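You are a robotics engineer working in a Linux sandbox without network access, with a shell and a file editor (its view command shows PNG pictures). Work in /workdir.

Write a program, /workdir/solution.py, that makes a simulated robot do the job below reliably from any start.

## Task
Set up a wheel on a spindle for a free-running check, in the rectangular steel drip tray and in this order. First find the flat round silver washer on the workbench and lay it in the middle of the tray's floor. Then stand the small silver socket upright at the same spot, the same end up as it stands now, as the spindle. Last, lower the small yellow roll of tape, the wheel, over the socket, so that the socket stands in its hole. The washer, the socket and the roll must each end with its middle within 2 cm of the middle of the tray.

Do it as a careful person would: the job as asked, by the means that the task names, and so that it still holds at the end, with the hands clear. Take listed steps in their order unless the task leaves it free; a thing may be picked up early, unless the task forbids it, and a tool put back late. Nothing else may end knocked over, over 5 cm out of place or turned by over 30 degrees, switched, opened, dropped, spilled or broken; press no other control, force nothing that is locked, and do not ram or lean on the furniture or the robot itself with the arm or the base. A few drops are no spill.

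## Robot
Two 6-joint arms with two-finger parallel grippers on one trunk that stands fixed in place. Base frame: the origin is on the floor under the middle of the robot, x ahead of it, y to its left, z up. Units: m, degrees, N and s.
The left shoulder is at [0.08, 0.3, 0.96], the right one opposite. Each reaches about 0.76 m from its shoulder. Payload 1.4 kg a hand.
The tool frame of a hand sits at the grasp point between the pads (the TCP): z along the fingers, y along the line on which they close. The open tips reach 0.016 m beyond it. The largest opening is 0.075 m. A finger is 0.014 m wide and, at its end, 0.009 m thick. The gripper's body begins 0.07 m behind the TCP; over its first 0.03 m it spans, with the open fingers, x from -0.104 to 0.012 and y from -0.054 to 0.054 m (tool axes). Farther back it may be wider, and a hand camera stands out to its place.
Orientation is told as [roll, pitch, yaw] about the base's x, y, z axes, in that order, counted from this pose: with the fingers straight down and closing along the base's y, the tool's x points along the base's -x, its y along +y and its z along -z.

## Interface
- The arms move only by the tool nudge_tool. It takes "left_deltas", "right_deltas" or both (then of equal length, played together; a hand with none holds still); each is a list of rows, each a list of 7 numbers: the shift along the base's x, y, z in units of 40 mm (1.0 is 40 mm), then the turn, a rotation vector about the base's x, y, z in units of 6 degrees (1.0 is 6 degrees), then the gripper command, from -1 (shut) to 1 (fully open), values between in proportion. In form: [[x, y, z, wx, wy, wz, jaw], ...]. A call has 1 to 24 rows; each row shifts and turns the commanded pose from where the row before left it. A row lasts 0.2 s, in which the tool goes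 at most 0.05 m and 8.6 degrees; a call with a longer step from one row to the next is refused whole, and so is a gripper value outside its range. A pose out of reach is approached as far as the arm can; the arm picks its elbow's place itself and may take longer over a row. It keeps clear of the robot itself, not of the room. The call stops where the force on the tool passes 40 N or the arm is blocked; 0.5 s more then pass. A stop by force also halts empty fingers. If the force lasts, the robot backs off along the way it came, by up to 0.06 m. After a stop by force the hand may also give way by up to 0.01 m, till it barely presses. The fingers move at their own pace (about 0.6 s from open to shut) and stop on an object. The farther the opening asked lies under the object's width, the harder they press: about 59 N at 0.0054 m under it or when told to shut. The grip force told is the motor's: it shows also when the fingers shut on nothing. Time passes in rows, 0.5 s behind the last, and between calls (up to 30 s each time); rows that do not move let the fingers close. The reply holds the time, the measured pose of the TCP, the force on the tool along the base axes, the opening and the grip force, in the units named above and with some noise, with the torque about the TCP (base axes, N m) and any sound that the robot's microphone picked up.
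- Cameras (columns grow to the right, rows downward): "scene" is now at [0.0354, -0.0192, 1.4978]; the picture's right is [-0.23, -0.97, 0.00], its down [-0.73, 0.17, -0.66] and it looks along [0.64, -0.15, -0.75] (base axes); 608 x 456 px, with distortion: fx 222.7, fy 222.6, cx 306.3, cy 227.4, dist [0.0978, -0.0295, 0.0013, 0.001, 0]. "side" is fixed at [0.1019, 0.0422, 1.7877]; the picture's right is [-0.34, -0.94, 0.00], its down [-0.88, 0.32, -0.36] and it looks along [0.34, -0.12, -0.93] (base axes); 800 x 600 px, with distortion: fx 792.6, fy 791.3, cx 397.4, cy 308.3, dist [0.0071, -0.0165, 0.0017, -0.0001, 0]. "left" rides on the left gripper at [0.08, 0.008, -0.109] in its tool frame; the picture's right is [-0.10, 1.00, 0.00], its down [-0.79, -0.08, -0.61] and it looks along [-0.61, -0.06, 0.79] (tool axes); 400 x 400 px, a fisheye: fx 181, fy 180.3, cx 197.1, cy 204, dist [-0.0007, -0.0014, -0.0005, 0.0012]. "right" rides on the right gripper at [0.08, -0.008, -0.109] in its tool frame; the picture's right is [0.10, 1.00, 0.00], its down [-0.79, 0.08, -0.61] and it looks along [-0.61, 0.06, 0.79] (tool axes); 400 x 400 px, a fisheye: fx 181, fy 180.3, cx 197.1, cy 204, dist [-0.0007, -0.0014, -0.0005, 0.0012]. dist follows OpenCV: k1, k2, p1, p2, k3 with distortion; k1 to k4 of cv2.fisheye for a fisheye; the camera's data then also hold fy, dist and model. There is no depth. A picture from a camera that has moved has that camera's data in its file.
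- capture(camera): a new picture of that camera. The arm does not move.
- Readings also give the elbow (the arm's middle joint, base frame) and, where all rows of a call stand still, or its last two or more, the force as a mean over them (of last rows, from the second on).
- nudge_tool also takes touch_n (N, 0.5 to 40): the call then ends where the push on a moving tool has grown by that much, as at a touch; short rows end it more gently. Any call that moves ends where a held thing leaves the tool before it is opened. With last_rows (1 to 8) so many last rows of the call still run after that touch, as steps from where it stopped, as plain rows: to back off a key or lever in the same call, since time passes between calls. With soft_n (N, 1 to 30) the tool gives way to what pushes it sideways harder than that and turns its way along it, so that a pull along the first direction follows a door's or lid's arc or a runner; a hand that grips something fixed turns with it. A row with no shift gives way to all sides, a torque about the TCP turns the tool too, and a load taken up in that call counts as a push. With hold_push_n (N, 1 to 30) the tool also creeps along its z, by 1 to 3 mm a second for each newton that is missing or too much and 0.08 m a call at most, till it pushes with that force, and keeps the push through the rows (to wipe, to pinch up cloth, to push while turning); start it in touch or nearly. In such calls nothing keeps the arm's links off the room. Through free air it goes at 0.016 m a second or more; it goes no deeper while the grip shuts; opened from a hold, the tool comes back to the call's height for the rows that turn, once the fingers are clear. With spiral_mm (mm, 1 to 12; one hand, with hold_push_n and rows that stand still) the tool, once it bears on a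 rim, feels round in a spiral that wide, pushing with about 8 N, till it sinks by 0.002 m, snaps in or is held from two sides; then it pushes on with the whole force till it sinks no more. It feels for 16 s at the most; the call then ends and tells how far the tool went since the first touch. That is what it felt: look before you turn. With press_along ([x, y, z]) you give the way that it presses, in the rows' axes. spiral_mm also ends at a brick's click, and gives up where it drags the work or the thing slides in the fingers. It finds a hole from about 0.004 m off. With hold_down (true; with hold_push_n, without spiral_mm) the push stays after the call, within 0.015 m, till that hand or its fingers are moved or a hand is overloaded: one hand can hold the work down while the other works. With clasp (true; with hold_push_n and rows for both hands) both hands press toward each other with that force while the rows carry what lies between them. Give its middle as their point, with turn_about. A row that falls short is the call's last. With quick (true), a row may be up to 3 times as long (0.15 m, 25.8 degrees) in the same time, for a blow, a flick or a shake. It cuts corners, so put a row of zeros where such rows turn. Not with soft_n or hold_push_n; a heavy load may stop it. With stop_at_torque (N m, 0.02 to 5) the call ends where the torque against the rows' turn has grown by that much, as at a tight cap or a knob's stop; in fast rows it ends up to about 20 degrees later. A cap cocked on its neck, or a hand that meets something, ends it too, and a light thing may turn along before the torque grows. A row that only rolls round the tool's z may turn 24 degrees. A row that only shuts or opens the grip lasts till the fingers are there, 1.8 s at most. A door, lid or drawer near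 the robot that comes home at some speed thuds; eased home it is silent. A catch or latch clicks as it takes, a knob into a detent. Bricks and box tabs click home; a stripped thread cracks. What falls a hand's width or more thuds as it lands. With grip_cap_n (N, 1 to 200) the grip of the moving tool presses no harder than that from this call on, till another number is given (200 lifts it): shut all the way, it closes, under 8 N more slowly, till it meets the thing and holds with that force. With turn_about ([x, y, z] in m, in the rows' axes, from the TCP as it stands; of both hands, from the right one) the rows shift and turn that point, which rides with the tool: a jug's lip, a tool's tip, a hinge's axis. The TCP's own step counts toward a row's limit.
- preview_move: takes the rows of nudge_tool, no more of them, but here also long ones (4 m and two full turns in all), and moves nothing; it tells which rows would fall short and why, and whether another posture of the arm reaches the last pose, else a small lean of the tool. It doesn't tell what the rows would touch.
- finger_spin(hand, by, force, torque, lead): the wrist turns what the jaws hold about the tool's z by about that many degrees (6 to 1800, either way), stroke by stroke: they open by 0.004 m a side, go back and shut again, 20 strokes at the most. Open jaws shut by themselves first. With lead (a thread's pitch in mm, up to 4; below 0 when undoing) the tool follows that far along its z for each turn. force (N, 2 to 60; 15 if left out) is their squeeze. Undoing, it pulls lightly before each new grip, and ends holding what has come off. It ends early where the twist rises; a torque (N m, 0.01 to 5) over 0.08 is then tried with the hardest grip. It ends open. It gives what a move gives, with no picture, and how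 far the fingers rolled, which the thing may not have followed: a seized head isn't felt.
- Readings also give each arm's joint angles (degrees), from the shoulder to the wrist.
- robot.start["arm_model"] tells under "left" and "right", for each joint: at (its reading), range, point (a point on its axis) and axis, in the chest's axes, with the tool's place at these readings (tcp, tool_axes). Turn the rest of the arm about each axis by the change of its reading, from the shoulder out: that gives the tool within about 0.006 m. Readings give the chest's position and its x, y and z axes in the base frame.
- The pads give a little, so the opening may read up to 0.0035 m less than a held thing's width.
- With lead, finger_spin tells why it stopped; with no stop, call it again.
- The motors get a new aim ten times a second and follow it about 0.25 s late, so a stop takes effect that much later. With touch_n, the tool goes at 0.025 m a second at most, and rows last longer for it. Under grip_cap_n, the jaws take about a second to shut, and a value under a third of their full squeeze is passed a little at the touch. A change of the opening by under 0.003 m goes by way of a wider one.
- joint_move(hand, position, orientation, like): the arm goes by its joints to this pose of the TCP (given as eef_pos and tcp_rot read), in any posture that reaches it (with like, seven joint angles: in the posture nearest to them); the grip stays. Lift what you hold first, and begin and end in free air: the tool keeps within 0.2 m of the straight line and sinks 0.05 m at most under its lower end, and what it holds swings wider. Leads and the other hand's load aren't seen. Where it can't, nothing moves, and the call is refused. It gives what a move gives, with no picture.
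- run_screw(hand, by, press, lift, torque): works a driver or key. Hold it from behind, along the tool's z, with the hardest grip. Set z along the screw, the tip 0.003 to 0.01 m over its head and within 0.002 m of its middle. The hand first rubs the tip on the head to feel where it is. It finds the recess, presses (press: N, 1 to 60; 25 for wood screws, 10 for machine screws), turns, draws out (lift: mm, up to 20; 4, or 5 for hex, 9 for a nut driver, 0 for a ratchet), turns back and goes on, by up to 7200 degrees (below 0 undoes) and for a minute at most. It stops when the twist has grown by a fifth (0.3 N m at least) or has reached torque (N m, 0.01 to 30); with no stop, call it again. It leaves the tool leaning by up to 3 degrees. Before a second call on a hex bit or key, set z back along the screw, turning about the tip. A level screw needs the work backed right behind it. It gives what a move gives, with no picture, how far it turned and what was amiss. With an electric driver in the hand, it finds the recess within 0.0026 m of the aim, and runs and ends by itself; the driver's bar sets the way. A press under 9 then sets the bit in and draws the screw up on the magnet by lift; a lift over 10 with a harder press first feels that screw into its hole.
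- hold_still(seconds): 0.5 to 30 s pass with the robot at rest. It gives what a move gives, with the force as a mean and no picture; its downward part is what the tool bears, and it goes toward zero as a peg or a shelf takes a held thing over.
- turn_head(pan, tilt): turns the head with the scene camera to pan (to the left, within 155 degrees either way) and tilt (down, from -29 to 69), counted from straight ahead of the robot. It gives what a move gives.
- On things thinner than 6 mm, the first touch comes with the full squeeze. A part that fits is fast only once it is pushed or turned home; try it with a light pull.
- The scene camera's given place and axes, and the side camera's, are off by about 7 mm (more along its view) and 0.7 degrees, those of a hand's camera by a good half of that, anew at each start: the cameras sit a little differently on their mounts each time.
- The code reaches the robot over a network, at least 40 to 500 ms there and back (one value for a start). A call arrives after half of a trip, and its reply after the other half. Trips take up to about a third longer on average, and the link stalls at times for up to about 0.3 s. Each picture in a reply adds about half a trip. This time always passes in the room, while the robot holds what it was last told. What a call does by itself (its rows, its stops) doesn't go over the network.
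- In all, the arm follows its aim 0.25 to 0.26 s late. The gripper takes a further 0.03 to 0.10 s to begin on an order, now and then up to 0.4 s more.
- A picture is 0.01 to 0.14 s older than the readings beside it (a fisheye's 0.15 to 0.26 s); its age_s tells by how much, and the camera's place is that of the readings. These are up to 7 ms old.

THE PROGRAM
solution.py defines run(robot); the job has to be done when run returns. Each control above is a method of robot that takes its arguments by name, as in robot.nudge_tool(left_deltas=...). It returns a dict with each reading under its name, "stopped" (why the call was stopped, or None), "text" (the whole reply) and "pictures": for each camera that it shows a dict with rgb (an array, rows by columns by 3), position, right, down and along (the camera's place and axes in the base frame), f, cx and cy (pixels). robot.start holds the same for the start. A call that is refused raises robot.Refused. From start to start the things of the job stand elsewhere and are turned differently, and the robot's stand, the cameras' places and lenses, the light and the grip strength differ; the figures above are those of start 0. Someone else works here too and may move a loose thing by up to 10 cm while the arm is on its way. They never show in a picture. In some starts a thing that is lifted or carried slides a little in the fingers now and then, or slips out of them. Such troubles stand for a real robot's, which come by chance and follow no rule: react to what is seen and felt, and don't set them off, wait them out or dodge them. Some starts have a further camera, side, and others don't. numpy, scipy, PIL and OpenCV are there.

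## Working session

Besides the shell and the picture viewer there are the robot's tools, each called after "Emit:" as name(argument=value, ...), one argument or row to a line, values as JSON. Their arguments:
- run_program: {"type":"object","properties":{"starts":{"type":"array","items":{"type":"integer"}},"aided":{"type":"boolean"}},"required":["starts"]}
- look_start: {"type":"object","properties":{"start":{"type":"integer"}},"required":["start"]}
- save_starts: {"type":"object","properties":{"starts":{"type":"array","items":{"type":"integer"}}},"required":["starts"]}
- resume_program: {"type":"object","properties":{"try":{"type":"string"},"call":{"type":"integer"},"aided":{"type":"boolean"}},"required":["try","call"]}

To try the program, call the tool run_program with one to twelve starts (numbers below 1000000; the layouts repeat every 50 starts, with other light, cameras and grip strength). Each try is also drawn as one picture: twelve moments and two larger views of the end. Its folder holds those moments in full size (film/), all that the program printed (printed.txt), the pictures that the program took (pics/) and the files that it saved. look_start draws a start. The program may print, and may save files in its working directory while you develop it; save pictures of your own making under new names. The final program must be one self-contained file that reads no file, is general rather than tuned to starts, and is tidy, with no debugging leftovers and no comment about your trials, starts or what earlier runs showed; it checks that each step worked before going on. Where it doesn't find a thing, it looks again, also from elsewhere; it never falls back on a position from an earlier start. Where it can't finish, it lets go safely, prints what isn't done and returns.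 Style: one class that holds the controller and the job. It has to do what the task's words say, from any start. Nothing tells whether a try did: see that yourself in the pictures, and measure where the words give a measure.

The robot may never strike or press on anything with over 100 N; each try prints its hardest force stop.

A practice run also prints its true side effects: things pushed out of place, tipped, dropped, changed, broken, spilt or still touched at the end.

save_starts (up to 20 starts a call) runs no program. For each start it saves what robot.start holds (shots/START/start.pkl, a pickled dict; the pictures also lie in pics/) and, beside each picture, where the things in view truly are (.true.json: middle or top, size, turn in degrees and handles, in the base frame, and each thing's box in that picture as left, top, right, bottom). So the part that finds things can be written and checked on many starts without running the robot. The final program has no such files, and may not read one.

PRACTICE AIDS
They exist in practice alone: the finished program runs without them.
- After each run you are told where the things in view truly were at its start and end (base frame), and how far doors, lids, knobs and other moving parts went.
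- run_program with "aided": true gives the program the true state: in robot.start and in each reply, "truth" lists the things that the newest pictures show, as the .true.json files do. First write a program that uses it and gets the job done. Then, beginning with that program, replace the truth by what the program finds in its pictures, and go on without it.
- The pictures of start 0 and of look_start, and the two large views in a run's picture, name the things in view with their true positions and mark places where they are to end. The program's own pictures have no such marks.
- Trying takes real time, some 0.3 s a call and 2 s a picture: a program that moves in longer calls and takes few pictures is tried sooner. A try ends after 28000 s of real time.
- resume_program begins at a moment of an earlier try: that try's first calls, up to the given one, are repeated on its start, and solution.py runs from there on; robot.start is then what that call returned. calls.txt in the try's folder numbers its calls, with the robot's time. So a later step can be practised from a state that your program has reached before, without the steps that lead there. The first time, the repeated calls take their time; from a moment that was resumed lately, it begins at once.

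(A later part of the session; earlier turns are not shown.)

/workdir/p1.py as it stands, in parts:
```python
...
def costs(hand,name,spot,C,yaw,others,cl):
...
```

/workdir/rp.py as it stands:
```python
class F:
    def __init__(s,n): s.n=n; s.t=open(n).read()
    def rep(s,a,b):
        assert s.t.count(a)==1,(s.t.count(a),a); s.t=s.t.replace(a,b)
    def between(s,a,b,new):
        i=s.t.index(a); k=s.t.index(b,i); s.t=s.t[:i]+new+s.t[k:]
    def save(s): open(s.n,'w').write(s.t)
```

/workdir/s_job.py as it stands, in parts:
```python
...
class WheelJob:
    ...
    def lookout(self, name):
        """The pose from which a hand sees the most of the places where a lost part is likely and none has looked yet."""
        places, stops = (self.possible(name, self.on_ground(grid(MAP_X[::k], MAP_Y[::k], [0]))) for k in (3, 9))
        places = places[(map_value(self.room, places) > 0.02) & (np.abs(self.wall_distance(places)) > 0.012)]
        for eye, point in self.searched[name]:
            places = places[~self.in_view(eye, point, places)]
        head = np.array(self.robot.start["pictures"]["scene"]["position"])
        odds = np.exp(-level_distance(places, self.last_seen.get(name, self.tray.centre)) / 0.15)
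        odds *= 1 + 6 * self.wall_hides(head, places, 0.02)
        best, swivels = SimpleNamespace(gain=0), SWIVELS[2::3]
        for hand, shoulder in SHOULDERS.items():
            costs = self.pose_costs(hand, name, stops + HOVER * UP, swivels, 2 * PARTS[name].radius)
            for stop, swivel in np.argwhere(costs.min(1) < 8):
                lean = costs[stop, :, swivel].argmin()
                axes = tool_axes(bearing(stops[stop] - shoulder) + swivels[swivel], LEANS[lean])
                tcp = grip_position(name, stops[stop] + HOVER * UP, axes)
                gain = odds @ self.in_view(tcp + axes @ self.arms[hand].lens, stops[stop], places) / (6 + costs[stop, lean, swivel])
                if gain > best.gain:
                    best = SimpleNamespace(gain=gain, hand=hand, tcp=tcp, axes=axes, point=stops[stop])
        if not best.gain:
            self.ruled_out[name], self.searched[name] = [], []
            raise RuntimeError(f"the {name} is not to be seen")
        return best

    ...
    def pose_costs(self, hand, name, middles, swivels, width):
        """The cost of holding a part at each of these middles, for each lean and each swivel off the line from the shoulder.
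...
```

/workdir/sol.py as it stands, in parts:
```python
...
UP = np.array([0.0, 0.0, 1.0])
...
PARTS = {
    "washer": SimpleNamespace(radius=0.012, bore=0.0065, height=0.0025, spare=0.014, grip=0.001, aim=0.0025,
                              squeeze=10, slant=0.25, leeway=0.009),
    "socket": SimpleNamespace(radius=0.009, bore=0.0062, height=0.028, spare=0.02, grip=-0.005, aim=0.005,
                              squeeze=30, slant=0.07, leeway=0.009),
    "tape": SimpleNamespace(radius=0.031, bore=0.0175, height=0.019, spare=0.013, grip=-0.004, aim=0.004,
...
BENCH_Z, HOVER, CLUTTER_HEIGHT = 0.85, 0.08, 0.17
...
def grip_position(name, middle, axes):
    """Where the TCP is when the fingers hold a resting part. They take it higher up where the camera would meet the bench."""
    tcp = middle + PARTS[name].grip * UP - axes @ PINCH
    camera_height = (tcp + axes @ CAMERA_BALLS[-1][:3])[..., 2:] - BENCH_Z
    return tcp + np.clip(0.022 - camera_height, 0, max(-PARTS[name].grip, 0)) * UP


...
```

```bash
cd /workdir && cat s_geo.py && cat dbg.py && cat q2.py && cat mk.sh
```

```text
"""Stacks a washer, a socket and a roll of tape in the middle of the drip tray.

The scene camera gives a rough map of the bench. The hand cameras then measure each part, and
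the tray serves them as a landmark that corrects the arms' readings. A part's pose is its
`middle` and the direction `up` of its own top. Lengths are in metres and angles in radians.
"""
from types import SimpleNamespace

import cv2
import numpy as np
from scipy.spatial.transform import Rotation

UP = np.array([0.0, 0.0, 1.0])

# The work. Parts are listed in the order in which they go into the tray. The fingers open `spare`
# wider than a part and pinch it `grip` over its middle, to within `aim` and with `squeeze` newtons.
# It is set down with a tilt of about `slant` at most, within `leeway` of its place.
PARTS = {
    "washer": SimpleNamespace(radius=0.012, bore=0.0065, height=0.0025, spare=0.014, grip=0.001, aim=0.0025,
                              squeeze=10, slant=0.25, leeway=0.009),
    "socket": SimpleNamespace(radius=0.009, bore=0.0062, height=0.028, spare=0.02, grip=-0.005, aim=0.005,
                              squeeze=30, slant=0.07, leeway=0.009),
    "tape": SimpleNamespace(radius=0.031, bore=0.0175, height=0.019, spare=0.013, grip=-0.004, aim=0.004,
                            squeeze=30, slant=0.05, leeway=0.012),
}
SOCKET_WAIST = (-0.01, -0.002)
TRAY_HALF, TRAY_CORNER, TRAY_HEIGHT, TRAY_FLOOR = np.array([0.14, 0.10]), 0.015, 0.05, 0.004
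BENCH_Z, HOVER, CLUTTER_HEIGHT = 0.85, 0.08, 0.17
CELL = 0.005
MAP_X, MAP_Y = np.arange(0.25, 0.95, CELL), np.arange(-0.7, 0.7, CELL)

# The robot. Shapes are in the tool frame, with a finger's y counted from its pad.
SHOULDERS = {"left": np.array([0.06, 0.3, 0.96]), "right": np.array([0.06, -0.3, 0.96])}
UPPER_ARM, FOREARM, WRIST, LONGEST_STRETCH, ELBOW_STRAIGHT = 0.264, 0.2523, 0.074, 0.505, 0.24
JOINT_LIMITS = [1.45, 1.2, 1.9]  # of the wrist's three joints
JOINT_FRICTION = np.radians([0.14, 0.7, 0.45, 0.33, 0.15, 0.1])
FINGERS_DOWN = np.diag([-1.0, 1.0, -1.0])
FULL_OPENING, PINCH = 0.075, np.array([0.004, 0, 0.015])
FINGER_END = np.array([(0.007, 0, 0.016), (-0.007, 0, 0.016)])
FINGER_EDGES = [[(0.0025, 0, 0.0158), (-0.0165, 0, 0.0038)], [(0.0055, 0.0035, 0.0133), (0.0055, 0.0072, -0.0082)],
                [(0.0045, 0.001, 0.0168), (0.0045, 0.002, 0.0168)]]
FINGER_HULLS = [[(0.0045, 0, 0.017), (0.0045, 0.003, 0.017), (0.0055, 0.0072, -0.008), (-0.0165, 0, 0.0038), (-0.05, 0, -0.03)],
                [(0.0055, 0.0072, -0.008), (0.0055, 0.026, -0.055), (0.0055, 0.022, -0.07), (-0.09, 0, -0.07), (-0.05, 0, -0.03)]]
BODY_HULL = [(x, y, z) for x in (0.012, -0.1) for y in (-0.048, 0.048) for z in (-0.067, -0.09)]
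FINGER_BALLS = [(0, 0.004, 0.009, 0.008), (0, 0.005, -0.008, 0.008), (-0.003, 0.009, -0.03, 0.01), (-0.005, 0.015, -0.052, 0.012),
                (-0.021, 0.004, -0.002, 0.008), (-0.04, 0.005, -0.028, 0.007), (-0.065, 0.006, -0.052, 0.008)]
BODY_BALLS = [(x, y, -0.085, 0.018) for x in (-0.004, -0.046, -0.088) for y in (-0.04, 0, 0.04)] + [(-0.044, 0, -0.14, 0.04)]
CAMERA_BALLS = [(0.02, 0, -0.112, 0.011), (0.04, 0, -0.112, 0.011), (0.06, 0, -0.112, 0.011), (0.087, 0, -0.118, 0.021)]
LEANS, SWIVELS = np.radians(np.arange(-32, 61, 4)), np.radians(np.arange(-110, 111, 10))
HEAD_POSES = [(0, 55), (-20, 50), (20, 50)]


# ---------------------------------------------------------------- geometry

def turn(rotvec):
    return Rotation.from_rotvec(np.reshape(rotvec, (-1, 3))).as_matrix().reshape(np.shape(rotvec) + (3,))


def rotvec_of(matrix):
    return Rotation.from_matrix(matrix).as_rotvec()


def yaw_matrix(angle):
    return turn(np.asarray(angle, float)[..., None] * UP)


def bearing(v):
    return np.arctan2(v[..., 1], v[..., 0])


def level_distance(a, b):
    return np.linalg.norm((a - b)[..., :2], axis=-1)


def unit(v):
    return v / (np.linalg.norm(v, axis=-1, keepdims=True) + 1e-12)


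def dot(a, b):
    return (a * b).sum(-1)


def grid(*axes):
    return np.stack(np.meshgrid(*axes, indexing="ij"), -1).reshape(-1, len(axes))


def ring(radius, height, count, first=0, last=360):
    """Points on a level circle, or on its arc between two angles in degrees."""
    angles = np.radians(first + (np.arange(count) + 0.5) * (last - first) / count)
    return np.c_[radius * np.cos(angles), radius * np.sin(angles), np.full(count, height)]


def disc(centre, radius, step=0.0015):
    """Points that fill a level circle."""
    offsets = np.arange(-radius, radius + step, step)
    points = centre + grid(offsets, offsets, [0])
    return points[level_distance(points, centre) <= radius]


def frame(up, toward):
    """Axes whose z is `up` and whose x points as nearly as it can along `toward`."""
    x = unit(toward - dot(toward, up)[..., None] * up)
    return np.stack([x, np.cross(up, x), up + 0 * x], -1)


def tool_axes(heading, lean):
    """Fingers that close along a level line and point forward of straight down by `lean`."""
    return yaw_matrix(heading) @ turn(np.asarray(lean)[..., None] * [0, -1, 0]) @ FINGERS_DOWN


def grip_position(name, middle, axes):
    """Where the TCP is when the fingers hold a resting part. They take it higher up where the camera would meet the bench."""
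    tcp = middle + PARTS[name].grip * UP - axes @ PINCH
    camera_height = (tcp + axes @ CAMERA_BALLS[-1][:3])[..., 2:] - BENCH_Z
    return tcp + np.clip(0.022 - camera_height, 0, max(-PARTS[name].grip, 0)) * UP


def creep(axes):
    """How a leaning hand slides for each length that it is pressed down."""
    return axes[:, 2] * [0.6, 0.6, 0]


def hold_up(pressed, sent, made):
    """How far a hand has been sent in vain, after one more move. A move that is half made or more clears the count."""
    share = sent @ made / (sent @ sent + 1e-12)
    return pressed + np.linalg.norm(sent) * (1 - max(share, 0)) if share < 0.5 else 0.0


def half_height(name, up):
    """How far a part reaches above and below its middle."""
    return abs(up[2]) * PARTS[name].height / 2 + np.hypot(*up[:2]) * PARTS[name].radius


def seated(up):
    """A part's `up` in the tool frame, once the pads have squared it by its ends or by its side."""
    return unit(up * ([0, 1, 0] if abs(up[1]) > 0.7 else [1, 0, 1]))


def span(name, up):
    """How wide a part is between the pads, given its `up` in the tool frame."""
    return PARTS[name].height if abs(up[1]) > 0.7 else 2 * PARTS[name].radius


def is_lying(up):
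    return up[2] < 0.5


def earlier_parts(name):
    return list(PARTS)[:list(PARTS).index(name)]


def arm_joints(hand, tcp, axes):
    """The six joint angles for a tool pose, and the distance from shoulder to wrist."""
    x, y, z = np.moveaxis(axes, -1, 0)
    cross_point = tcp - 0.1664 * z - 0.044 * x - SHOULDERS[hand]
    outward = unit(cross_point * [1, 1, 0])
    sideways = np.cross(UP, outward)
    link = unit(z - dot(z, sideways)[..., None] * sideways)
    wrist = cross_point - WRIST * link
    ahead, above = dot(wrist, outward) - 0.02, wrist[..., 2]
    stretch = np.hypot(ahead, above)
    bend = np.arccos(np.clip((stretch ** 2 - UPPER_ARM ** 2 - FOREARM ** 2) / (2 * UPPER_ARM * FOREARM), -0.999, 0.999))
    shoulder = np.arctan2(ahead, above) - np.arctan2(FOREARM * np.sin(bend), UPPER_ARM + FOREARM * np.cos(bend))
    elbow = bend + ELBOW_STRAIGHT
    pitch = np.arctan2(-link[..., 2], dot(link, outward)) + np.pi / 2 - shoulder - elbow
    hinge = np.cross(link, sideways)
    roll = np.arctan2(dot(hinge, y), -dot(hinge, x))
    return np.stack([bearing(cross_point), shoulder, elbow, pitch, np.arcsin(dot(z, sideways)), roll], -1), stretch


def swing(joints, others):
    """How unlike two postures are. The readings' errors change most as the base and the wrist swing."""
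    return np.abs((joints - others) * [1, 0.3, 0.3, 0.3, 1, 1]).max()


def hand_balls(opening):
    """Balls (x, y, z, radius) that cover the hand, those of its camera last."""
    fingers = [(x, side * (opening / 2 + y), z, r) for side in (-1, 1) for x, y, z, r in FINGER_BALLS]
    return np.array(fingers + BODY_BALLS + CAMERA_BALLS)


def map_value(layer, points):
    rows = np.clip(np.round((points[..., 0] - MAP_X[0]) / CELL).astype(int), 0, len(MAP_X) - 1)
    cols = np.clip(np.round((points[..., 1] - MAP_Y[0]) / CELL).astype(int), 0, len(MAP_Y) - 1)
    return layer[rows, cols]


# ================= development layer =================
import pickle as _pk, traceback as _tb, copy as _cp
np.set_printoptions(precision=1,suppress=True,linewidth=220,sign=' ',floatmode='fixed')
_TN={'washer':'washer','socket':'socket','tape':'insulating tape'}
class _Rob:
    def __init__(s,r): s.r=r; s.start=r.start; s.Refused=r.Refused; s.truth=None; s.shots=[]; s.job=None; s.n=0; s.last={}
    def __getattr__(s,k):
        f=getattr(s.r,k)
        def g(**a):
            s.n+=1; r=f(**a)
            if k=='capture':
                s.truth=r.get('truth')
                for t in s.truth or []: s.last[t['name']]=t
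                s.shots.append(dict(cam=a['camera'],pic=r['pictures'][a['camera']],st={k:v for k,v in s.job.readings.items() if k not in('pictures','truth','arm_model')},truth=s.truth,call=s.n,tag=s.job.tag,before=s.job.snap()))
            elif 'sound' in r.get('text',''): print('   SOUND',[l for l in r['text'].split('\n') if 'sound' in l])
            return r
        return g
class Dbg(WheelJob):
    ROUNDS=45
    tag=''
    def snap(s): return _cp.deepcopy(dict(arms=s.arms,tray=s.tray,parts=s.parts,held=s.held,ruled_out=s.ruled_out,set_down=s.set_down,room=s.room,bench=s.bench))
    def say(s,*a): _log.append(' '.join(map(str,(f"[{s.robot.n:3d}]",)+a)))
    def terr(s,name,mid):
        t=[t for t in s.robot.truth or [] if t['name']==_TN[name]]; tr=s.robot.last.get('drip tray')
        if not t or tr is None or mid is None: return ''
        t=t[0]; a=np.radians(tr['yaw']); b=bearing(s.tray.rotation[:,0]); d=(b-a+np.pi/2)%np.pi-np.pi/2
        p=yaw_matrix(d)@(np.array(t['centre'])-[*tr.get('top',tr.get('centre'))[:2],.85])+s.tray.centre
        return f"err {(mid-p)*1e3} tilt {t.get('tilt')}"
    def lying(s,p): return f'LYING {np.degrees(bearing(p.up)):.0f} ({p.top_hints@p.up:.2f})' if is_lying(p.up) else ''
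    def survey(s):
        s.tag='survey'; super().survey(); s.say('survey tray',s.tray.centre*1e3,np.degrees(bearing(s.tray.rotation[:,0])).round(1))
        for n,p in s.parts.items():
            if not p.sure: s.say('   ',n,p.middle*1e3,s.terr(n,p.middle))
    def look(s,h,touching=False):
        b=s.arms[h].bias[2]; _last['track_tray']=None
        v=super().look(h,touching); a=s.arms[h]; s.robot.shots[-1]['after']=s.snap(); s.robot.shots[-1]['doubt']=v['doubt']; f=_last.get('track_tray')
        s.say(f'#{len(s.robot.shots)-1}',h[0],s.pose(h)[0]*1e3,'b',a.bias*1e3,'tw',np.degrees(rotvec_of(a.twist)),f'w {s.width(h)*1e3:.1f}',f'tray {f.support:.2f} {f.shown:.2f}' if f else '',f'TOUCH {(a.bias[2]-b)*1e3:.1f}' if touching else ''); return v
    def sight(s,v,n,within):
        _q.clear(); r=super().sight(v,n,within); p=s.parts[n]
        s.say(f'    {n} r{within} q',' '.join(f'{x:.2f}' for x in _q),'' if r else 'NONE',p.middle*1e3,s.lying(p),s.terr(n,p.middle)); return r
    def follow(s,v,n):
        _q.clear(); r=super().follow(v,n); p=s.parts[n]
        s.say(f'    {n} follow q',' '.join(f'{x:.2f}' for x in _q),'' if r else 'NONE',p.middle*1e3,s.lying(p),s.terr(n,p.middle)); return r
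    def check_hold(s,v):
        _q.clear(); super().check_hold(v)
        s.say(f'    held q',' '.join(f'{x:.2f}' for x in _q),'off',s.held.offset[::2]*1e3,s.terr(s.held.name,s.held_pose()[0]))
    def route(s,n,t):
        r=super().route(n,t)
        hl=lambda A:'-' if A is None else f'{np.degrees(bearing(np.cross(A[:,1],UP))):.0f}/{np.degrees(np.arctan2(-A[2,0],-A[2,2])):.0f}'
        s.say(f'route {n} {r.hand} cost {r.cost:.1f} head/lean {hl(r.pick_axes)} {hl(r.put_axes)}','tray' if r.into_tray else f'RELAY {r.place*1e3}'); return r
    def step(s,h,t,A):
        p=s.pose(h)[0]; super().step(h,t,A); q,Q=s.pose(h)
        _steps.append((s.robot.n,h,t-p,q-t,rotvec_of(Q@A.T),s.readings[h+'_contact_force'],s.tag))
    def sink(s,h,t,A,b):
        k=len(_steps); r=super().sink(h,t,A,b); s.say(f'  sink {r} at',(s.pose(h)[0]-t)*1e3,'short',np.array([x[3][2] for x in _steps[k:]])*1e3); return r
    def play(s,h,rows,**o):
        b=s.reading(h)
        try: super().play(h,rows,**o)
        finally: _plays.append((s.robot.n,h,np.array(rows),b,s.reading(h),s.readings[h+'_contact_force'],s.readings[h+'_torque'],s.readings['stopped'],s.tag))
    def set_opening(s,h,o,q=200):
        super().set_opening(h,o,q)
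        if q<200: s.say(f'  shut: w {s.width(h)*1e3:.1f} F {s.readings[h+"_gripper_force"]}')
    def pick(s,n,*a): s.tag='pick '+n; super().pick(n,*a)
    def put(s,*a):
        s.tag='put '+s.held.name; super().put(*a); s.say('  put done q',' '.join(f'{x:.2f}' for x in _q))
    def level(s,h): s.tag='level'; super().level(h)
_log=[]; _print=print; _said=[]
def print(*a):
    t=' '.join(map(str,a)); _log.append(t)
    if _said.count(t)<2: _print(t)
    _said.append(t)
_last={}; _steps=[]; _plays=[]; _q=[]
def _wrap(n):
    f=globals()[n]
    def g(*a,**k):
        _last[n]=f(*a,**k)
        if n=='fit_part': _q.append(_last[n].quality)
        return _last[n]
    globals()[n]=g
for _n in('track_tray','fit_part'): _wrap(_n)
def run(robot):
    r=_Rob(robot); j=Dbg(r); r.job=j
    try: j.run()
    except Exception: print(_tb.format_exc())
    finally: open('log.txt','w').write('\n'.join(_log)); _pk.dump(dict(shots=r.shots,steps=_steps,plays=_plays),open('shots.pkl','wb'))
import sys,time,numpy as np,sol as S,cm
from sv import shots
for a in sys.argv[1:]:
    i=[k for k,d in enumerate(cm.D) if d[0].endswith('start'+a)][0]
    j,v=cm.job(i); s=shots('032_start226')['shots'][1]; j.arms=s['after']['arms']; j.tried_axes=[]; j.searched={n:[] for n in S.PARTS}; j.parts.pop('washer',None)
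    j.robot.start={'pictures':{'scene':cm.D[i][1]}}; j.wall_hides(np.array([.3,0,1.]),j.tray.centre)
    print(a,j.tray.centre.round(3),np.degrees(S.bearing(j.tray.rotation[:,0])).round())
    xs,ys=np.arange(.18,-.14,-.025),np.arange(.2,-.21,-.025)
    P=j.on_ground(j.tray.centre+S.grid(xs,ys,[0])); first=np.full(len(P),-1)
    for k in range(20):
        L=j.lookout('washer'); e=L.tcp+L.axes@j.arms[L.hand].lens; j.searched['washer'].append((e,L.point))
        first[(first<0)&j.in_view(e,L.point,P)]=k
    w=np.abs(j.wall_distance(P))<0.012
    for r,m in zip(first.reshape(len(xs),-1),w.reshape(len(xs),-1)): print(' '.join(' #' if b else ' .' if x<0 else '%2d'%x for x,b in zip(r,m)))
cat s_geo.py s_vis.py s_job.py > sol.py; cat sol.py dbg.py $@ > solution.py; python3 -c "import solution"
```

```bash
cd /workdir && cat s_vis.py
```

```text
# ---------------------------------------------------------------- pictures

def make_view(picture):
    """A picture with its camera's pose, its grey and yellow channels and a mask of usable pixels."""
    rgb = picture["rgb"].astype(np.float32)
    warm = np.minimum(rgb[..., 0], rgb[..., 1])
    rows, cols = warm.shape
    usable = np.zeros((rows, cols), np.float32)
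    if picture["model"] == "fisheye":
        cv2.circle(usable, (cols // 2, rows // 2 + 1), cols // 2 - 7, 1, -1)
    else:
        usable[2:-2, 2:-2] = 1
    return dict(picture, position=np.array(picture["position"], float), usable=usable,
                axes=np.array([picture[key] for key in ("right", "down", "along")]),
                grey=cv2.cvtColor(rgb, cv2.COLOR_RGB2GRAY), yellow=255 * (warm - rgb[..., 2]) / (warm + 30))


def project(view, points):
    """Pixel positions of points."""
    q = (points - view["position"]) @ view["axes"].T
    x, y, z, k = q[..., 0], q[..., 1], q[..., 2], view["dist"]
    if view["model"] == "fisheye":
        r = np.hypot(x, y) + 1e-9
        t = np.arctan2(r, z)
        s = t * t
        gain = t * (1 + s * (k[0] + s * (k[1] + s * (k[2] + s * k[3])))) / r
        u, v = x * gain, y * gain
    else:
        z = np.maximum(z, 1e-3)
        x, y = x / z, y / z
        s = np.minimum(x * x + y * y, 3.0)
        gain = 1 + s * (k[0] + s * (k[1] + s * k[4]))
        u = x * gain + 2 * k[2] * x * y + k[3] * (s + 2 * x * x)
        v = y * gain + 2 * k[3] * x * y + k[2] * (s + 2 * y * y)
    return np.stack([view["f"] * u + view["cx"], view["fy"] * v + view["cy"]], -1)


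def sample(image, pixels):
    """Bilinear samples of an image at a two-dimensional array of pixels; zero outside it."""
    return cv2.remap(image, pixels.astype(np.float32), None, cv2.INTER_LINEAR)


def silhouette(view, corners):
    """The pixels that a convex body covers."""
    edges = np.linspace(corners[:, None], corners[None], 6).reshape(-1, 3)
    mask = np.zeros(view["grey"].shape, np.float32)
    return cv2.fillConvexPoly(mask, cv2.convexHull(np.round(project(view, edges)).astype(np.int32)), 1)


def hide(view, bodies):
    """The same view without the pixels that these convex bodies cover."""
    return dict(view, usable=np.prod([view["usable"]] + [1 - silhouette(view, body) for body in bodies], 0))


def hand_bodies(tcp, axes, opening):
    fingers = [[(x, side * (opening / 2 + y), z) for x, y, z in hull] for side in (-1, 1) for hull in FINGER_HULLS]
    return [np.array(hull) @ axes.T + tcp for hull in fingers + [BODY_HULL]]


def part_body(name, middle, up, margin):
    part = PARTS[name]
    ends = np.vstack([ring(part.radius + margin, side * (part.height + margin) / 2, 16) for side in (-1, 1)])
    return ends @ frame(up, np.cross(up, [1, 1, 1])).T + middle


def tray_body(tray, margin=0.005):
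    return grid([-1, 1], [-1, 1], [0, 1]) * [*(TRAY_HALF + margin), TRAY_HEIGHT] @ tray.rotation.T + tray.centre


def tray_walls(tray):
    """The walls in short pieces, which stay convex in a fisheye's picture."""
    corners = np.stack([tray_body(tray, margin).reshape(4, 2, 3)[[0, 1, 3, 2]] for margin in (-0.004, 0.003)], 1)
    posts = np.linspace(corners, np.roll(corners, -1, 0), 5, endpoint=False, axis=1).reshape(-1, 4, 3)
    return list(np.hstack([posts, np.roll(posts, -1, 0)]))


# ---------------------------------------------------------------- outlines and their fit

UPRIGHT, LEANING, LYING = UP[None], unit(ring(0.22, 1, 6)), ring(1, 0, 12, 0, 180)


def curve(points, along, out, sign=0, weight=1.0):
    """Edge samples: `sign` says whether the picture mostly gets brighter (1) or darker (-1) toward `out`."""
    n = len(points)
    return dict(points=points, along=np.broadcast_to(along, (n, 3)), out=np.broadcast_to(out, (n, 3)),
                sign=np.full(n, sign), weight=np.full(n, weight))


def joined(curves):
    return {key: np.concatenate([c[key] for c in curves]) for key in curves[0]}


def arc(radius, height, count, first=0, last=360, weight=1.0):
    out = ring(1, 0, count, first, last)
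    return curve(radius * out + height * UP, np.cross(UP, out), out, 0, weight)


def tray_outline(eye, spacing=0.01):
    """The rim, and the foot of each inner wall that an eye (in the tray's frame) sees."""
    curves = []
    for out in ring(1, 0, 4, -45, 315):
        along = np.cross(UP, out)
        reach, span = abs(out[:2]) @ TRAY_HALF, abs(along[:2]) @ TRAY_HALF - TRAY_CORNER
        line = np.linspace(-span, span, int(2 * span / spacing) + 1)[:, None] * along
        inset, inward = (0.0015, -1) if eye @ out < reach else (0, 1)
        curves.append(curve(line + (reach - inset) * out + TRAY_HEIGHT * UP, along, -inward * out, 1))
        foot = line + (reach - 0.004) * out + 0.008 * UP
        at_rim = foot + (eye - foot) * (TRAY_HEIGHT - 0.008) / max(eye[2] - 0.008, 1e-3)
        seen = (np.abs(at_rim[:, :2]) < TRAY_HALF - 0.01).all(1)
        curves.append(curve(foot[seen], along, out + UP, -1, 0.15))
    return joined(curves)


def part_outline(name, eye):
    """The edges of a hollow cylinder that an eye (in the part's frame) sees."""
    part = PARTS[name]
    toward = np.degrees(bearing(eye))
    half = np.degrees(np.arccos(min(part.radius / np.hypot(*eye[:2]), 1)))
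    face_open = min(abs(unit(eye)[2]) / 0.4, 1)
    curves = []
    for end in (-part.height / 2, part.height / 2):
        face_seen = eye[2] / end > 1
        curves.append(arc(part.radius, end, 14, toward - half, toward + half, 0.35 * face_open if face_seen else 1.0))
        if face_seen:
            curves += [arc(part.radius, end, 14, toward + half, toward + 360 - half), arc(part.bore, end, 18, weight=face_open)]
    count = round(3 * part.height / part.radius)
    heights = ((np.arange(count)[:, None] + 0.5) / count - 0.5) * part.height * UP
    return joined(curves + [curve(part.radius * out + heights, UP, out) for out in ring(1, 0, 2, toward - 2 * half, toward + 2 * half)])


def finger_outline(opening):
    """The silhouette of both fingertips as the hand's camera sees it, in the tool frame."""
    curves = []
    for side in (-1, 1):
        for ends, out, count, weight in zip(FINGER_EDGES, ([0, -side, 0], [0, side, 0], UP), (14, 14, 2), (1.0, 1.0, 3.0)):
            a, b = (np.array([x, side * (opening / 2 + y), z]) for x, y, z in ends)
            curves.append(curve(np.linspace(a, b, count), unit(b - a), np.array(out, float), 1, weight))
    return joined(curves)


def edge_field(view, blur, channel="grey", faint=3.0):
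    """Edge direction per pixel as a doubled-angle vector, of length near 1 on a clear edge."""
    image = cv2.GaussianBlur(view[channel], (0, 0), 0.7)
    gx, gy = (cv2.Sobel(image, cv2.CV_32F, i, 1 - i, scale=0.125) for i in (1, 0))
    field = np.dstack([gx * gx - gy * gy, 2 * gx * gy]) * (view["usable"] / (gx * gx + gy * gy + faint ** 2))[..., None]
    return cv2.GaussianBlur(field, (0, 0), blur)


def short_edges(field):
    """The same field without the edges that run on for longer than a part is wide."""
    soft = cv2.GaussianBlur(field, (0, 0), 1.0)
    angle = np.arctan2(soft[..., 1], soft[..., 0]) / 2
    along, pixels = np.dstack([-np.sin(angle), np.cos(angle)]), np.dstack(np.indices(angle.shape)[::-1])
    runs = [np.mean([dot(sample(soft, pixels + way * far * along), unit(soft)) > 0.2 for far in (12, 20, 28, 36)], 0) for way in (1, -1)]
    return field * np.clip(2.5 - 2.5 * np.maximum(*runs), 0, 1).astype(np.float32)[..., None]


def outline_scores(view, field, outline, centres, rotations):
    """How well an outline lies on the picture's edges, for each of many poses."""
    scores = []
    for i in range(0, len(centres), 4000):
        turned = np.swapaxes(rotations[i:i + 4000], 1, 2)
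        points = outline["points"] @ turned + centres[i:i + 4000, None]
        pixels = project(view, points)
        t = unit(project(view, points + 1e-3 * outline["along"] @ turned) - pixels)
        f = sample(field, pixels)
        agree = f[..., 0] * (t[..., 1] ** 2 - t[..., 0] ** 2) - f[..., 1] * 2 * t[..., 0] * t[..., 1]
        scores.append(agree @ outline["weight"] / outline["weight"].sum())
    return np.concatenate(scores)


def match_edges(view, channel, outline, centre, rotation, reach):
    """For each outline sample the best edge within `reach` pixels: its pixel, normal, strength and visibility."""
    points = outline["points"] @ rotation.T + centre
    pixels = project(view, points)
    along = unit(project(view, points + 1e-3 * outline["along"] @ rotation.T) - pixels)
    normal = along[:, ::-1] * [1, -1]
    outward = project(view, points + 1e-3 * outline["out"] @ rotation.T) - pixels
    normal *= np.where(dot(normal, outward) < 0, -1, 1)[:, None]
    steps = np.arange(-reach - 1, reach + 1.01, 0.25)
    line = pixels[:, None] + steps[:, None] * normal[:, None]
    profile = sum(sample(view[channel], line + k * along[:, None]) for k in (-1, 0, 1)) / 3
    slope, steps = (profile[:, 6:] - profile[:, :-6]) / 1.5, steps[3:-3]
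    sign = outline["sign"][:, None]
    slope = np.where(sign * slope < 0, 0.3, 1.0) * np.abs(slope)
    mid = slope[:, 1:-1]
    peaks = np.where((mid >= slope[:, :-2]) & (mid > slope[:, 2:]), np.maximum(mid, 0), 0)
    best = (np.sqrt(peaks) * np.exp(-0.5 * (steps[1:-1] / reach) ** 2)).argmax(1)
    rows = np.arange(len(best))
    before, peak, after = (slope[rows, best + k] for k in (0, 1, 2))
    offset = steps[best + 1] + 0.125 * np.clip((after - before) / (2 * peak - before - after + 1e-6), -1, 1)
    seen = sample(view["usable"], line).min(1) > 0.5
    return pixels + offset[:, None] * normal, normal, peaks[rows, best] * seen, seen


def fit_pose(view, outline_for, centre, rotation, spread, reaches, channel="grey", start=np.zeros(6), pivot=None, faint=4.0):
    """Refine a rigid pose on the picture's edges. `spread` is the prior's deviation in shift (3) and turn (3)."""
    pivot = centre if pivot is None else pivot
    prior = np.diag(np.asarray(spread, float) ** -2.0)
    change = np.array(start, float)

    def posed(x):
        return pivot + turn(x[3:]) @ (centre - pivot) + x[:3], turn(x[3:]) @ rotation

    def misses(x):
        c, r = posed(x)
        return dot(project(view, outline["points"] @ r.T + c) - found, normal)

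    for reach in reaches:
        at, turned = posed(change)
        outline = outline_for((view["position"] - at) @ turned)
        found, normal, strength, seen = match_edges(view, channel, outline, at, turned, reach)
        trust = outline["weight"] * strength ** 2 / (strength ** 2 + faint ** 2)
        miss = misses(change)
        jacobian = np.stack([(misses(change + 1e-5 * e) - miss) / 1e-5 for e in np.eye(6)], 1)
        step = np.zeros(6)
        for _ in range(4):
            w = trust / (1 + ((miss + jacobian @ step) / (0.35 * reach)) ** 2) ** 2
            step = -np.linalg.solve(jacobian.T @ (w[:, None] * jacobian) + prior, jacobian.T @ (w * miss) + prior @ change)
        change = change + step
    hits = trust @ np.exp(-0.5 * (misses(change) / 0.6) ** 2)
    visible = outline["weight"] @ seen
    at, turned = posed(change)
    return SimpleNamespace(centre=at, rotation=turned, change=change, merit=hits - 0.5 * change @ prior @ change,
                           support=hits / max(visible, 1e-6), shown=visible / outline["weight"].sum())


def best_apart(scores, places, count, apart):
    """Indices of the best scores, no two of whose places lie nearer than `apart`."""
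    scores, chosen = scores.copy(), []
    while len(chosen) < count and len(scores) and scores.max() > -1:
        chosen.append(scores.argmax())
        scores[np.linalg.norm(places - places[chosen[-1]], axis=1) < apart] = -1
    return chosen


def search_tray(view):
    """The best fit of the tray anywhere on the bench."""
    poses = grid(np.arange(0.3, 0.76, 0.012), np.arange(-0.45, 0.45, 0.012), np.radians(np.arange(0, 180, 6)))
    centres = np.c_[poses[:, :2], np.full(len(poses), BENCH_Z)]
    outline = tray_outline(UP, 0.025)
    rim = {key: value[outline["weight"] == 1] for key, value in outline.items()}
    scores = outline_scores(view, edge_field(view, 1.8, faint=8), rim, centres, yaw_matrix(poses[:, 2]))
    spread = [0.02, 0.02, 0.008, 0.012, 0.012, 0.1]
    starts = [(centres[i], yaw_matrix(poses[i, 2])) for i in best_apart(scores, poses * [1, 1, 0.15], 8, 0.02)]
    for reaches in ((4, 3, 2, 2, 1.5, 1.5), (3, 2, 1.5, 1.5)):
        best = max((fit_pose(view, tray_outline, *start, spread, reaches) for start in starts), key=lambda fit: fit.merit)
        near = best.centre * [1, 1, 0] + grid([-0.005, 0, 0.005], [-0.005, 0, 0.005], [BENCH_Z])
        starts = [(centre, yaw_matrix(bearing(best.rotation[:, 0]))) for centre in near]
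    return best


def track_tray(view, tray, tcp, spread):
    """The tray's pose in the view of a hand whose own pose is off by about `spread`."""
    draws = np.random.default_rng(0).normal(size=(6000, 6)) * spread
    turns = turn(draws[:, 3:])
    outline = tray_outline((view["position"] - tray.centre) @ tray.rotation, 0.02)
    scores = outline_scores(view, edge_field(view, 2.5, faint=8), outline,
                            tcp + turns @ (tray.centre - tcp) + draws[:, :3], turns @ tray.rotation)
    starts = [np.zeros(6), *draws[np.argsort(-scores)[:8]]]
    fits = [fit_pose(view, tray_outline, tray.centre, tray.rotation, spread, (8, 6, 4, 3, 2, 2, 1.5), start=start, pivot=tcp)
            for start in starts]
    return max(fits, key=lambda fit: fit.merit)


def fit_fingers(view, opening):
    """Where the fingers appear, against where they should, in a view given in the tool frame."""
    outline = finger_outline(opening)
    ray = unit(PINCH - view["position"])
    across, depths = np.arange(-14, 15) / 1000, np.arange(-21, 22, 3) / 1000
    shifts = grid(across, across, depths) @ np.array([[0, 1, 0], np.cross(ray, [0, 1, 0]), ray])
    points, shade = outline["points"] + shifts[:, None], np.log(view["grey"] + 10)
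    outside, inside = (sample(shade, project(view, points + gap * outline["out"])) for gap in (0.002, -0.002))
    best = shifts[(np.minimum(outside - inside, 0.6) @ outline["weight"]).argmax()]
    return fit_pose(view, lambda eye: outline, np.zeros(3), np.eye(3), [0.01] * 3 + [1e-5] * 3, (3, 2, 1.5, 1.5),
                    start=[*best, 0, 0, 0], faint=10)


def surroundings(view, name, fit):
    """Weights that average over the pixels just around a fitted part."""
    near, far = (silhouette(view, part_body(name, fit.centre, fit.rotation[:, 2], margin)) for margin in (0.005, 0.016))
    around = (far > near) * view["usable"]
    return around / (around.sum() + 1)


def fit_part(view, name, middles, ups):
    """The best fit of a part's outline, begun from the most promising of these middles and directions.

    A fit counts for less where the picture is full of edges, since almost any outline finds some there.
    """
    if name == "tape":
        channel, reaches, field = "yellow", (3, 2, 1.5, 1.5), edge_field(view, 1.5, "yellow")
    else:
        channel, reaches, field = "grey", (1.5, 1.5, 1, 1), short_edges(edge_field(view, 0.6))
    eyes = view["position"] - middles
    scores = np.array([outline_scores(view, field, part_outline(name, np.array([0.15, 0, eyes.mean(0) @ up])), middles,
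                                      frame(up, eyes)) for up in ups])
    busy = np.linalg.norm(edge_field(view, 0.6, channel, faint=8), axis=2)
    fits, spread = [], [0.006] * 3 + [0.02, 0.02, 0.15 if is_lying(ups[0]) else 0.02]
    for i in best_apart(scores.max(0), middles, 5, 0.004):
        fit = fit_pose(view, lambda eye: part_outline(name, eye), middles[i], frame(ups[scores[:, i].argmax()], eyes[i]),
                       spread, reaches, channel, faint=3)
        fit.quality = ((scores[:, i].max() / max(fit.shown, 0.7) + fit.support * min(fit.shown / 0.6, 1)) / 2
                       - 0.6 * (busy * surroundings(view, name, fit)).sum())
        fits.append(fit)
    return max(fits, key=lambda fit: fit.quality)


def likeliest_fit(fits):
    """The best of some fits, of which the earlier are likelier."""
    best = None
    for fit in fits:
        if best is None or fit.quality > best.quality + 0.03:
            best = fit
        if best.quality > 0.5:
            break
    return best


def on_ray(view, fit, planes):
    """The point on the line of sight to a fit that best suits its apparent size and these (normal, point, doubt) planes."""
    ray = fit.centre - view["position"]
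    planes = [(unit(ray), fit.centre, 0.15 * ray @ ray), *planes]
    slopes = np.array([normal @ ray / doubt for normal, _, doubt in planes])
    misses = np.array([normal @ (point - fit.centre) / doubt for normal, point, doubt in planes])
    return fit.centre + ray * (slopes @ misses) / (slopes @ slopes)


def socket_top(view, fit):
    """A vector toward a lying socket's top, the end farther from the groove of its waist. The longer it is, the surer."""
    axis, toward = fit.rotation[:, 2], unit(view["position"] - fit.centre)
    axes = frame(axis, toward)
    roughness = []
    for way in (1, -1):
        skin = np.array([ring(PARTS["socket"].radius, way * z, 15, -65, 65) for z in np.linspace(*SOCKET_WAIST, 9)])
        roughness.append(np.abs(np.diff(sample(view["grey"], project(view, skin @ axes.T + fit.centre)), axis=0)).mean())
    return axis * (1 - (axis @ toward) ** 2) * (roughness[0] - roughness[1]) / (sum(roughness) + 1e-6)


# ---------------------------------------------------------------- the bench from afar

def shade_pattern(name):
    """Points on and around a part that faces along x, and how light each looks from the head."""
    part = PARTS[name]
    r, h = part.radius, part.height
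    if name == "socket":
        side = np.vstack([ring(r, z, 2, -50, 50) for z in (0.005, 0.01, 0.015, 0.02)])
        zones = [(ring(0.003, h, 6), -1), (side, -0.45)]
    else:
        zones = [(ring((r + part.bore) / 2, h, 14), 1), (ring(part.bore / 4, h, 4), -0.1)]
    for gap in (0.002, 0.005) if name == "washer" else (0.006, 0.012):
        zones += [(ring(r + gap, 0, 5, -90, 90), -0.2 * (gap < 0.003)), (ring(r + gap, h, 5, 90, 270), 0), (ring(r + gap, h / 2, 2), 0)]
    return np.vstack([points for points, _ in zones]), np.concatenate([np.full(len(points), shade) for points, shade in zones])


def shade_scores(view, name, places):
    """The correlation of the picture with the light and dark of a part that stands on each of these places."""
    points, shades = shade_pattern(name)
    channel, noise = ("yellow", 15) if name == "tape" else ("grey", 2)
    image, scores = cv2.GaussianBlur(view[channel], (0, 0), 0.4), []
    for some in np.array_split(places, len(places) // 8000 + 1):
        pixels = project(view, points @ np.swapaxes(frame(UP, view["position"] - some), 1, 2) + some[:, None])
        seen, shown = sample(image, pixels), sample(view["usable"], pixels) > 0.9
        seen = shown * (seen - (dot(seen, shown) / (shown.sum(1) + 1e-6))[:, None])
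        scores.append(seen @ unit(shades - shades.mean()) / np.sqrt(dot(seen, seen) + len(shades) * noise ** 2))
    return np.concatenate(scores)


def map_pixels(view):
    return project(view, grid(MAP_X, MAP_Y, [BENCH_Z]).reshape(len(MAP_X), len(MAP_Y), 3))


def wide_patches(cells, anchor):
    """Those of the cells that form wide patches which reach the anchor."""
    cells = cv2.morphologyEx(cells.astype(np.uint8), cv2.MORPH_OPEN, cv2.getStructuringElement(cv2.MORPH_ELLIPSE, (7, 7)))
    count, patches = cv2.connectedComponents(cells, connectivity=4)
    return np.isin(patches, [k for k in range(1, count) if (patches[anchor] == k).any() and (patches == k).sum() > 600])


def bare_bench(view, tray):
    """The map cells that show bare bench: smooth, of the colour that prevails and joined to the tray."""
    pixels = map_pixels(view)
    shade = np.log(cv2.medianBlur(view["rgb"], 3).astype(np.float32) + 20)
    contrast = cv2.morphologyEx(shade, cv2.MORPH_GRADIENT, np.ones((3, 3))).max(2)
    behind_tray = sample(silhouette(view, tray_body(tray)), pixels)
    beside_tray = cv2.dilate(behind_tray, np.ones((1, 21))) > 0
    smooth = wide_patches((sample(contrast, pixels) < 0.08) & (behind_tray == 0) & (sample(view["usable"], pixels) > 0), beside_tray)
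    x, y = np.meshgrid(MAP_X, MAP_Y, indexing="ij")
    terms, colours, plain = np.dstack([x ** 0, x, y, y * y]), sample(shade, pixels), smooth
    for tolerance in (0.4, 0.25, 0.15, 0.12):
        plain = smooth & (np.abs(colours - terms @ np.linalg.lstsq(terms[plain], colours[plain], rcond=None)[0]).max(2) < tolerance)
    return wide_patches(plain, beside_tray)


def clutter(view, bench):
    """The map cells behind the bench's front edge that show something other than bare bench."""
    known = bench | (sample(view["usable"], map_pixels(view)) < 1)
    cells = ((np.cumsum(known, 0) > 0) & ~known).astype(np.uint8)
    return cv2.morphologyEx(cells, cv2.MORPH_OPEN, np.ones((8, 8))) > 0


def distance_to(cells):
    return CELL * cv2.distanceTransform((~cells).astype(np.uint8), cv2.DIST_L2, 5)
```

```bash
cd /workdir && grep -n "def unsearched_place" -A28 old/v6/s_job.py; grep -n "unsearched_place" -B8 -A8 old/v6/s_job.py | sed -n 1,70p; cat cm.py | head -30; cat q4.py; time python3 q2.py 73
```

```text
254:    def unsearched_place(self, name):
255-        """A place where no hand has looked for a part yet: near where it was last seen, else behind the tray. Or None."""
256-        places = self.possible(name, self.tray.centre + grid(np.arange(-0.25, 0.26, 0.05), np.arange(-0.6, 0.61, 0.05), [0]))
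257-        reach = np.min([level_distance(places, shoulder) for shoulder in SHOULDERS.values()], 0)
258-        walls = self.wall_distance(places)
259-        places = places[(reach < 0.63) & ((walls < -0.07) | (walls > 0.04) & (map_value(self.room, places) > 0.02))]
260-        for point in self.ruled_out[name]:
261-            places = places[level_distance(places, point) > 0.11]
262-        likeliest = self.last_seen.get(name, self.tray.centre + [0.18, 0, 0])
263-        return min(places, key=lambda place: level_distance(place, likeliest), default=None)
264-
265-    # ---- looking with a hand
266-
267-    def hand_view(self, hand, view):
268-        """The picture as taken from the hand's corrected pose, without the hand itself."""
269-        arm, (tcp, axes) = self.arms[hand], self.pose(hand)
270-        view = dict(view, position=tcp + axes @ arm.lens, axes=arm.lens_axes @ axes.T)
271-        return hide(view, hand_bodies(tcp, axes, self.width(hand)))
272-
273-    def look(self, hand, touching=False):
274-        """Take a picture with a hand. The fingers in it place the camera; the tray, and a touch of the ground, place the hand."""
275-        arm = self.arms[hand]
276-        picture = make_view(self.robot.capture(camera=hand)["pictures"][hand])
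277-        if arm.lens_support < 0.75 and not self.held:
278-            fit = fit_fingers(dict(picture, position=arm.lens, axes=arm.lens_axes), self.width(hand))
279-            if fit.support > max(arm.lens_support, 0.45):
280-                arm.lens, arm.lens_support = arm.lens - fit.centre, fit.support
281-        tray_seen = self.correct_by_tray(hand, hide(self.hand_view(hand, picture), self.held_bodies()))
282-        if touching:
246-        scores = shade_scores(hide(view, tray_walls(self.tray)), name, places)
247-        best = best_apart(scores, places, 8, 0.03)
248-        bare = [map_value(self.bench, places[i] + ring(PARTS[name].radius + 0.035, 0, 16)).mean() for i in best]
249-        merits = scores[best] + 0.3 * np.maximum(bare, 0.5 * (self.wall_distance(places[best]) < 0.08))
250-        if name in self.last_seen:
251-            merits -= 0.5 * level_distance(places[best], self.last_seen[name])
252-        return places[best[merits.argmax()]] if merits.max() > 0.8 else None
253-
254:    def unsearched_place(self, name):
255-        """A place where no hand has looked for a part yet: near where it was last seen, else behind the tray. Or None."""
256-        places = self.possible(name, self.tray.centre + grid(np.arange(-0.25, 0.26, 0.05), np.arange(-0.6, 0.61, 0.05), [0]))
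257-        reach = np.min([level_distance(places, shoulder) for shoulder in SHOULDERS.values()], 0)
258-        walls = self.wall_distance(places)
259-        places = places[(reach < 0.63) & ((walls < -0.07) | (walls > 0.04) & (map_value(self.room, places) > 0.02))]
260-        for point in self.ruled_out[name]:
261-            places = places[level_distance(places, point) > 0.11]
262-        likeliest = self.last_seen.get(name, self.tray.centre + [0.18, 0, 0])
--
634-        if self.survey_due:
635-            return self.survey()
636-        name, into_tray = self.next_part()
637-        if name in self.parts and len(self.tried_axes) > 5:
638-            self.rule_out(name)
639-        if not self.held and name not in self.parts:
640-            self.survey()
641-            if name not in self.parts:
642:                self.guess(name, self.unsearched_place(name))
643-            if name not in self.parts:
644-                self.ruled_out[name].clear()
645-                raise RuntimeError(f"the {name} is not to be seen")
646-        route = self.route(name, into_tray)
647-        if not self.arms[route.hand].corrections:
648-            self.level(route.hand)
649-        elif self.held:
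650-            self.put(route)
# cm.py idx... : clutter maps drawn into the head pictures of se_data
import sys,pickle,numpy as np,cv2,sol as S
from types import SimpleNamespace as NS
D=pickle.load(open('se_data.pkl','rb')); cache=pickle.load(open('se_cache.pkl','rb'))
def job(i):
    n,pic,truth=D[i]; S.search_tray=lambda v:cache[i]
    j=S.WheelJob.__new__(S.WheelJob); j.tray=j.held=None; j.parts={}; j.last_seen={}; j.set_down=set(); j.ruled_out={k:[] for k in S.PARTS}; j.surveys=0
    j.park=j.forget_corrections=lambda h:None
    j.robot=NS(turn_head=lambda **k:None,capture=lambda camera:{'pictures':{'scene':pic}})
    c0=S.clutter; box={}
    def c(v,b): box['v']=v; return c0(v,b)
    S.clutter=c; j.survey(); S.clutter=c0
    return j,box['v']
if __name__=='__main__':
    ims=[]
    for a in sys.argv[1:]:
        i=[k for k,d in enumerate(D) if d[0].endswith('start'+a)][0]
        j,v=job(i); px=S.map_pixels(v); top=S.sample(v['rgb'],px).astype(np.uint8)
        k=4; im=cv2.resize(top[20:110,40:240],None,fx=k,fy=k,interpolation=cv2.INTER_CUBIC)
        for layer,col in((j.bench,(0,255,0)),(j.room==0,(255,0,0))):
            m=cv2.resize(layer[20:110,40:240].astype(np.uint8),None,fx=k,fy=k,interpolation=0)
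            cv2.drawContours(im,cv2.findContours(m,cv2.RETR_LIST,cv2.CHAIN_APPROX_NONE)[0],-1,col,1)
        im=im[::-1,::-1].copy(); cv2.putText(im,a,(3,14),0,0.5,(255,255,0),1); ims.append(im)
    while len(ims)%2: ims.append(ims[0]*0)
    cv2.imwrite('v/a.png',np.vstack([np.hstack(ims[i:i+2]) for i in range(0,len(ims),2)])[...,::-1])
import sys,time,numpy as np,sol as S,cm
from sv import shots
np.set_printoptions(precision=0,suppress=True,linewidth=200)
i=[k for k,d in enumerate(cm.D) if d[0].endswith('start73')][0]
j,v=cm.job(i); s=shots('032_start226')['shots'][1]; j.arms=s['after']['arms']; j.tried_axes=[]; j.parts.pop('washer',None)
print(np.degrees(S.SWIVELS[1::2]))
for x in(.565,.59,.62,.655):
  for y in(-.3,-.2):
    p=j.on_ground(np.array([[x,y,0]]))
    for up in (S.HOVER,):
        c=j.pose_costs('right','washer',p+up*S.UP,S.SWIVELS[1::2],.024)[0]
        print(x,y,'room %.3f'%S.map_value(j.room,p)[0],c.min(0).clip(0,99),np.degrees(S.LEANS[c.argmin(0)]))
73 [ 0.511 -0.199  0.85 ] 89.0
 6  6  6  6  .  .  .  .  .  .  .  .  .  . 11  5  5
 6  6  6  6  .  .  .  .  .  .  .  .  . 11  5  5  5
 6  6  6  6  .  .  .  .  .  .  .  .  . 11  5  5  5
 6  6  #  #  #  #  #  #  #  #  #  #  #  #  #  5  5
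 6  6  # 16  2  2  2  2  2  2  2 17 17 17  #  5  5
 6  6  # 16  2  2  2  2  2  2  2  4  4  4  #  1  1
 3  3  #  2  2  2  0  0  0  0  2  4  1  4  #  1  1
 3  3  #  2  2  0  0  0  0  0  0  4  1  4  #  1  1
 3  3  # 16  0  0  0  0  0  0  0  0  1  4  #  1  1
 3  3  # 10  0  0  0  0  0  0  0  0  1  4  #  1  1
 3  3  # 10  0  0  0  0  0  0  0  0  1  4  #  1  1
 3  3  #  #  #  #  #  #  #  #  #  #  #  #  #  1  1
 3  3  3  3 10  0  0  0  0  0  0  7  7  7  7  1  1
real	1m2.870s
user	0m58.828s
sys	0m4.245s
```

```bash
cd /workdir && cat > /tmp/e1.py <<'E'
from rp import F
j=F('s_job.py')
j.rep("self.last_seen.get(name, self.tray.centre)) / 0.15)","self.last_seen.get(name, self.tray.centre + [0.18, 0, 0])) / 0.15)")
j.rep("costs = self.pose_costs(hand, name, stops + HOVER * UP, swivels, 2 * PARTS[name].radius)","costs = self.pose_costs(hand, name, stops, swivels, 2 * PARTS[name].radius)")
j.rep("np.argwhere(costs.min(1) < 8)","np.argwhere(costs.min(1) < 20)")
j.rep("tcp = grip_position(name, stops[stop] + HOVER * UP, axes)","tcp = grip_position(name, stops[stop], axes) + HOVER * UP")
j.save()
E
python3 /tmp/e1.py 2>&1 || PYTHONPATH=. python3 /tmp/e1.py; sh mk.sh; sed -i 's/for k in range(20)/for k in range(12)/' q2.py; time python3 q2.py 73 79
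```

```text
73 [ 0.511 -0.199  0.85 ] 89.0
 6  .  .  .  .  9  9  9  9  9  9  9  9  .  5  5  5
 6  6  6  .  .  .  .  .  .  .  .  .  .  5  5  5  1
 6  6  6  6  .  .  .  .  .  .  .  .  .  5  1  1  1
 6  6  #  #  #  #  #  #  #  #  #  #  #  #  #  1  1
 6  6  #  .  7  7  7  0  7  7  2  9  .  .  #  1  1
 6  6  #  .  7  0  0  0  0  0  2  2  2  .  #  1  1
 4  6  #  7  0  0  0  0  0  0  0  2  2  2  #  1  1
 4  4  #  7  0  0  0  0  0  0  0  2  2  2  #  1  1
 4  4  #  0  0  0  0  0  0  0  0  2  2  2  #  1  1
 4  4  #  .  0  0  0  0  0  0  0  2  2  2  #  3  3
 4  4  #  .  0  0  0  0  0  0  0  2  2  2  #  3  3
 4  4  #  #  #  #  #  #  #  #  #  #  #  #  #  3  3
 4  4 11 11 11 11 11 11 11  .  .  .  .  .  3  3  3Traceback (most recent call last):
  File "/workdir/q2.py", line 4, in <module>
    i=[k for k,d in enumerate(cm.D) if d[0].endswith('start'+a)][0]
      ~~~~~~~~~~~~~~~~~~~~~~~~~~~~~~~~~~~~~~~~~~~~~~~~~~~~~~~~~~^^^
IndexError: list index out of range

real	0m54.144s
user	0m51.150s
sys	0m2.995s
```

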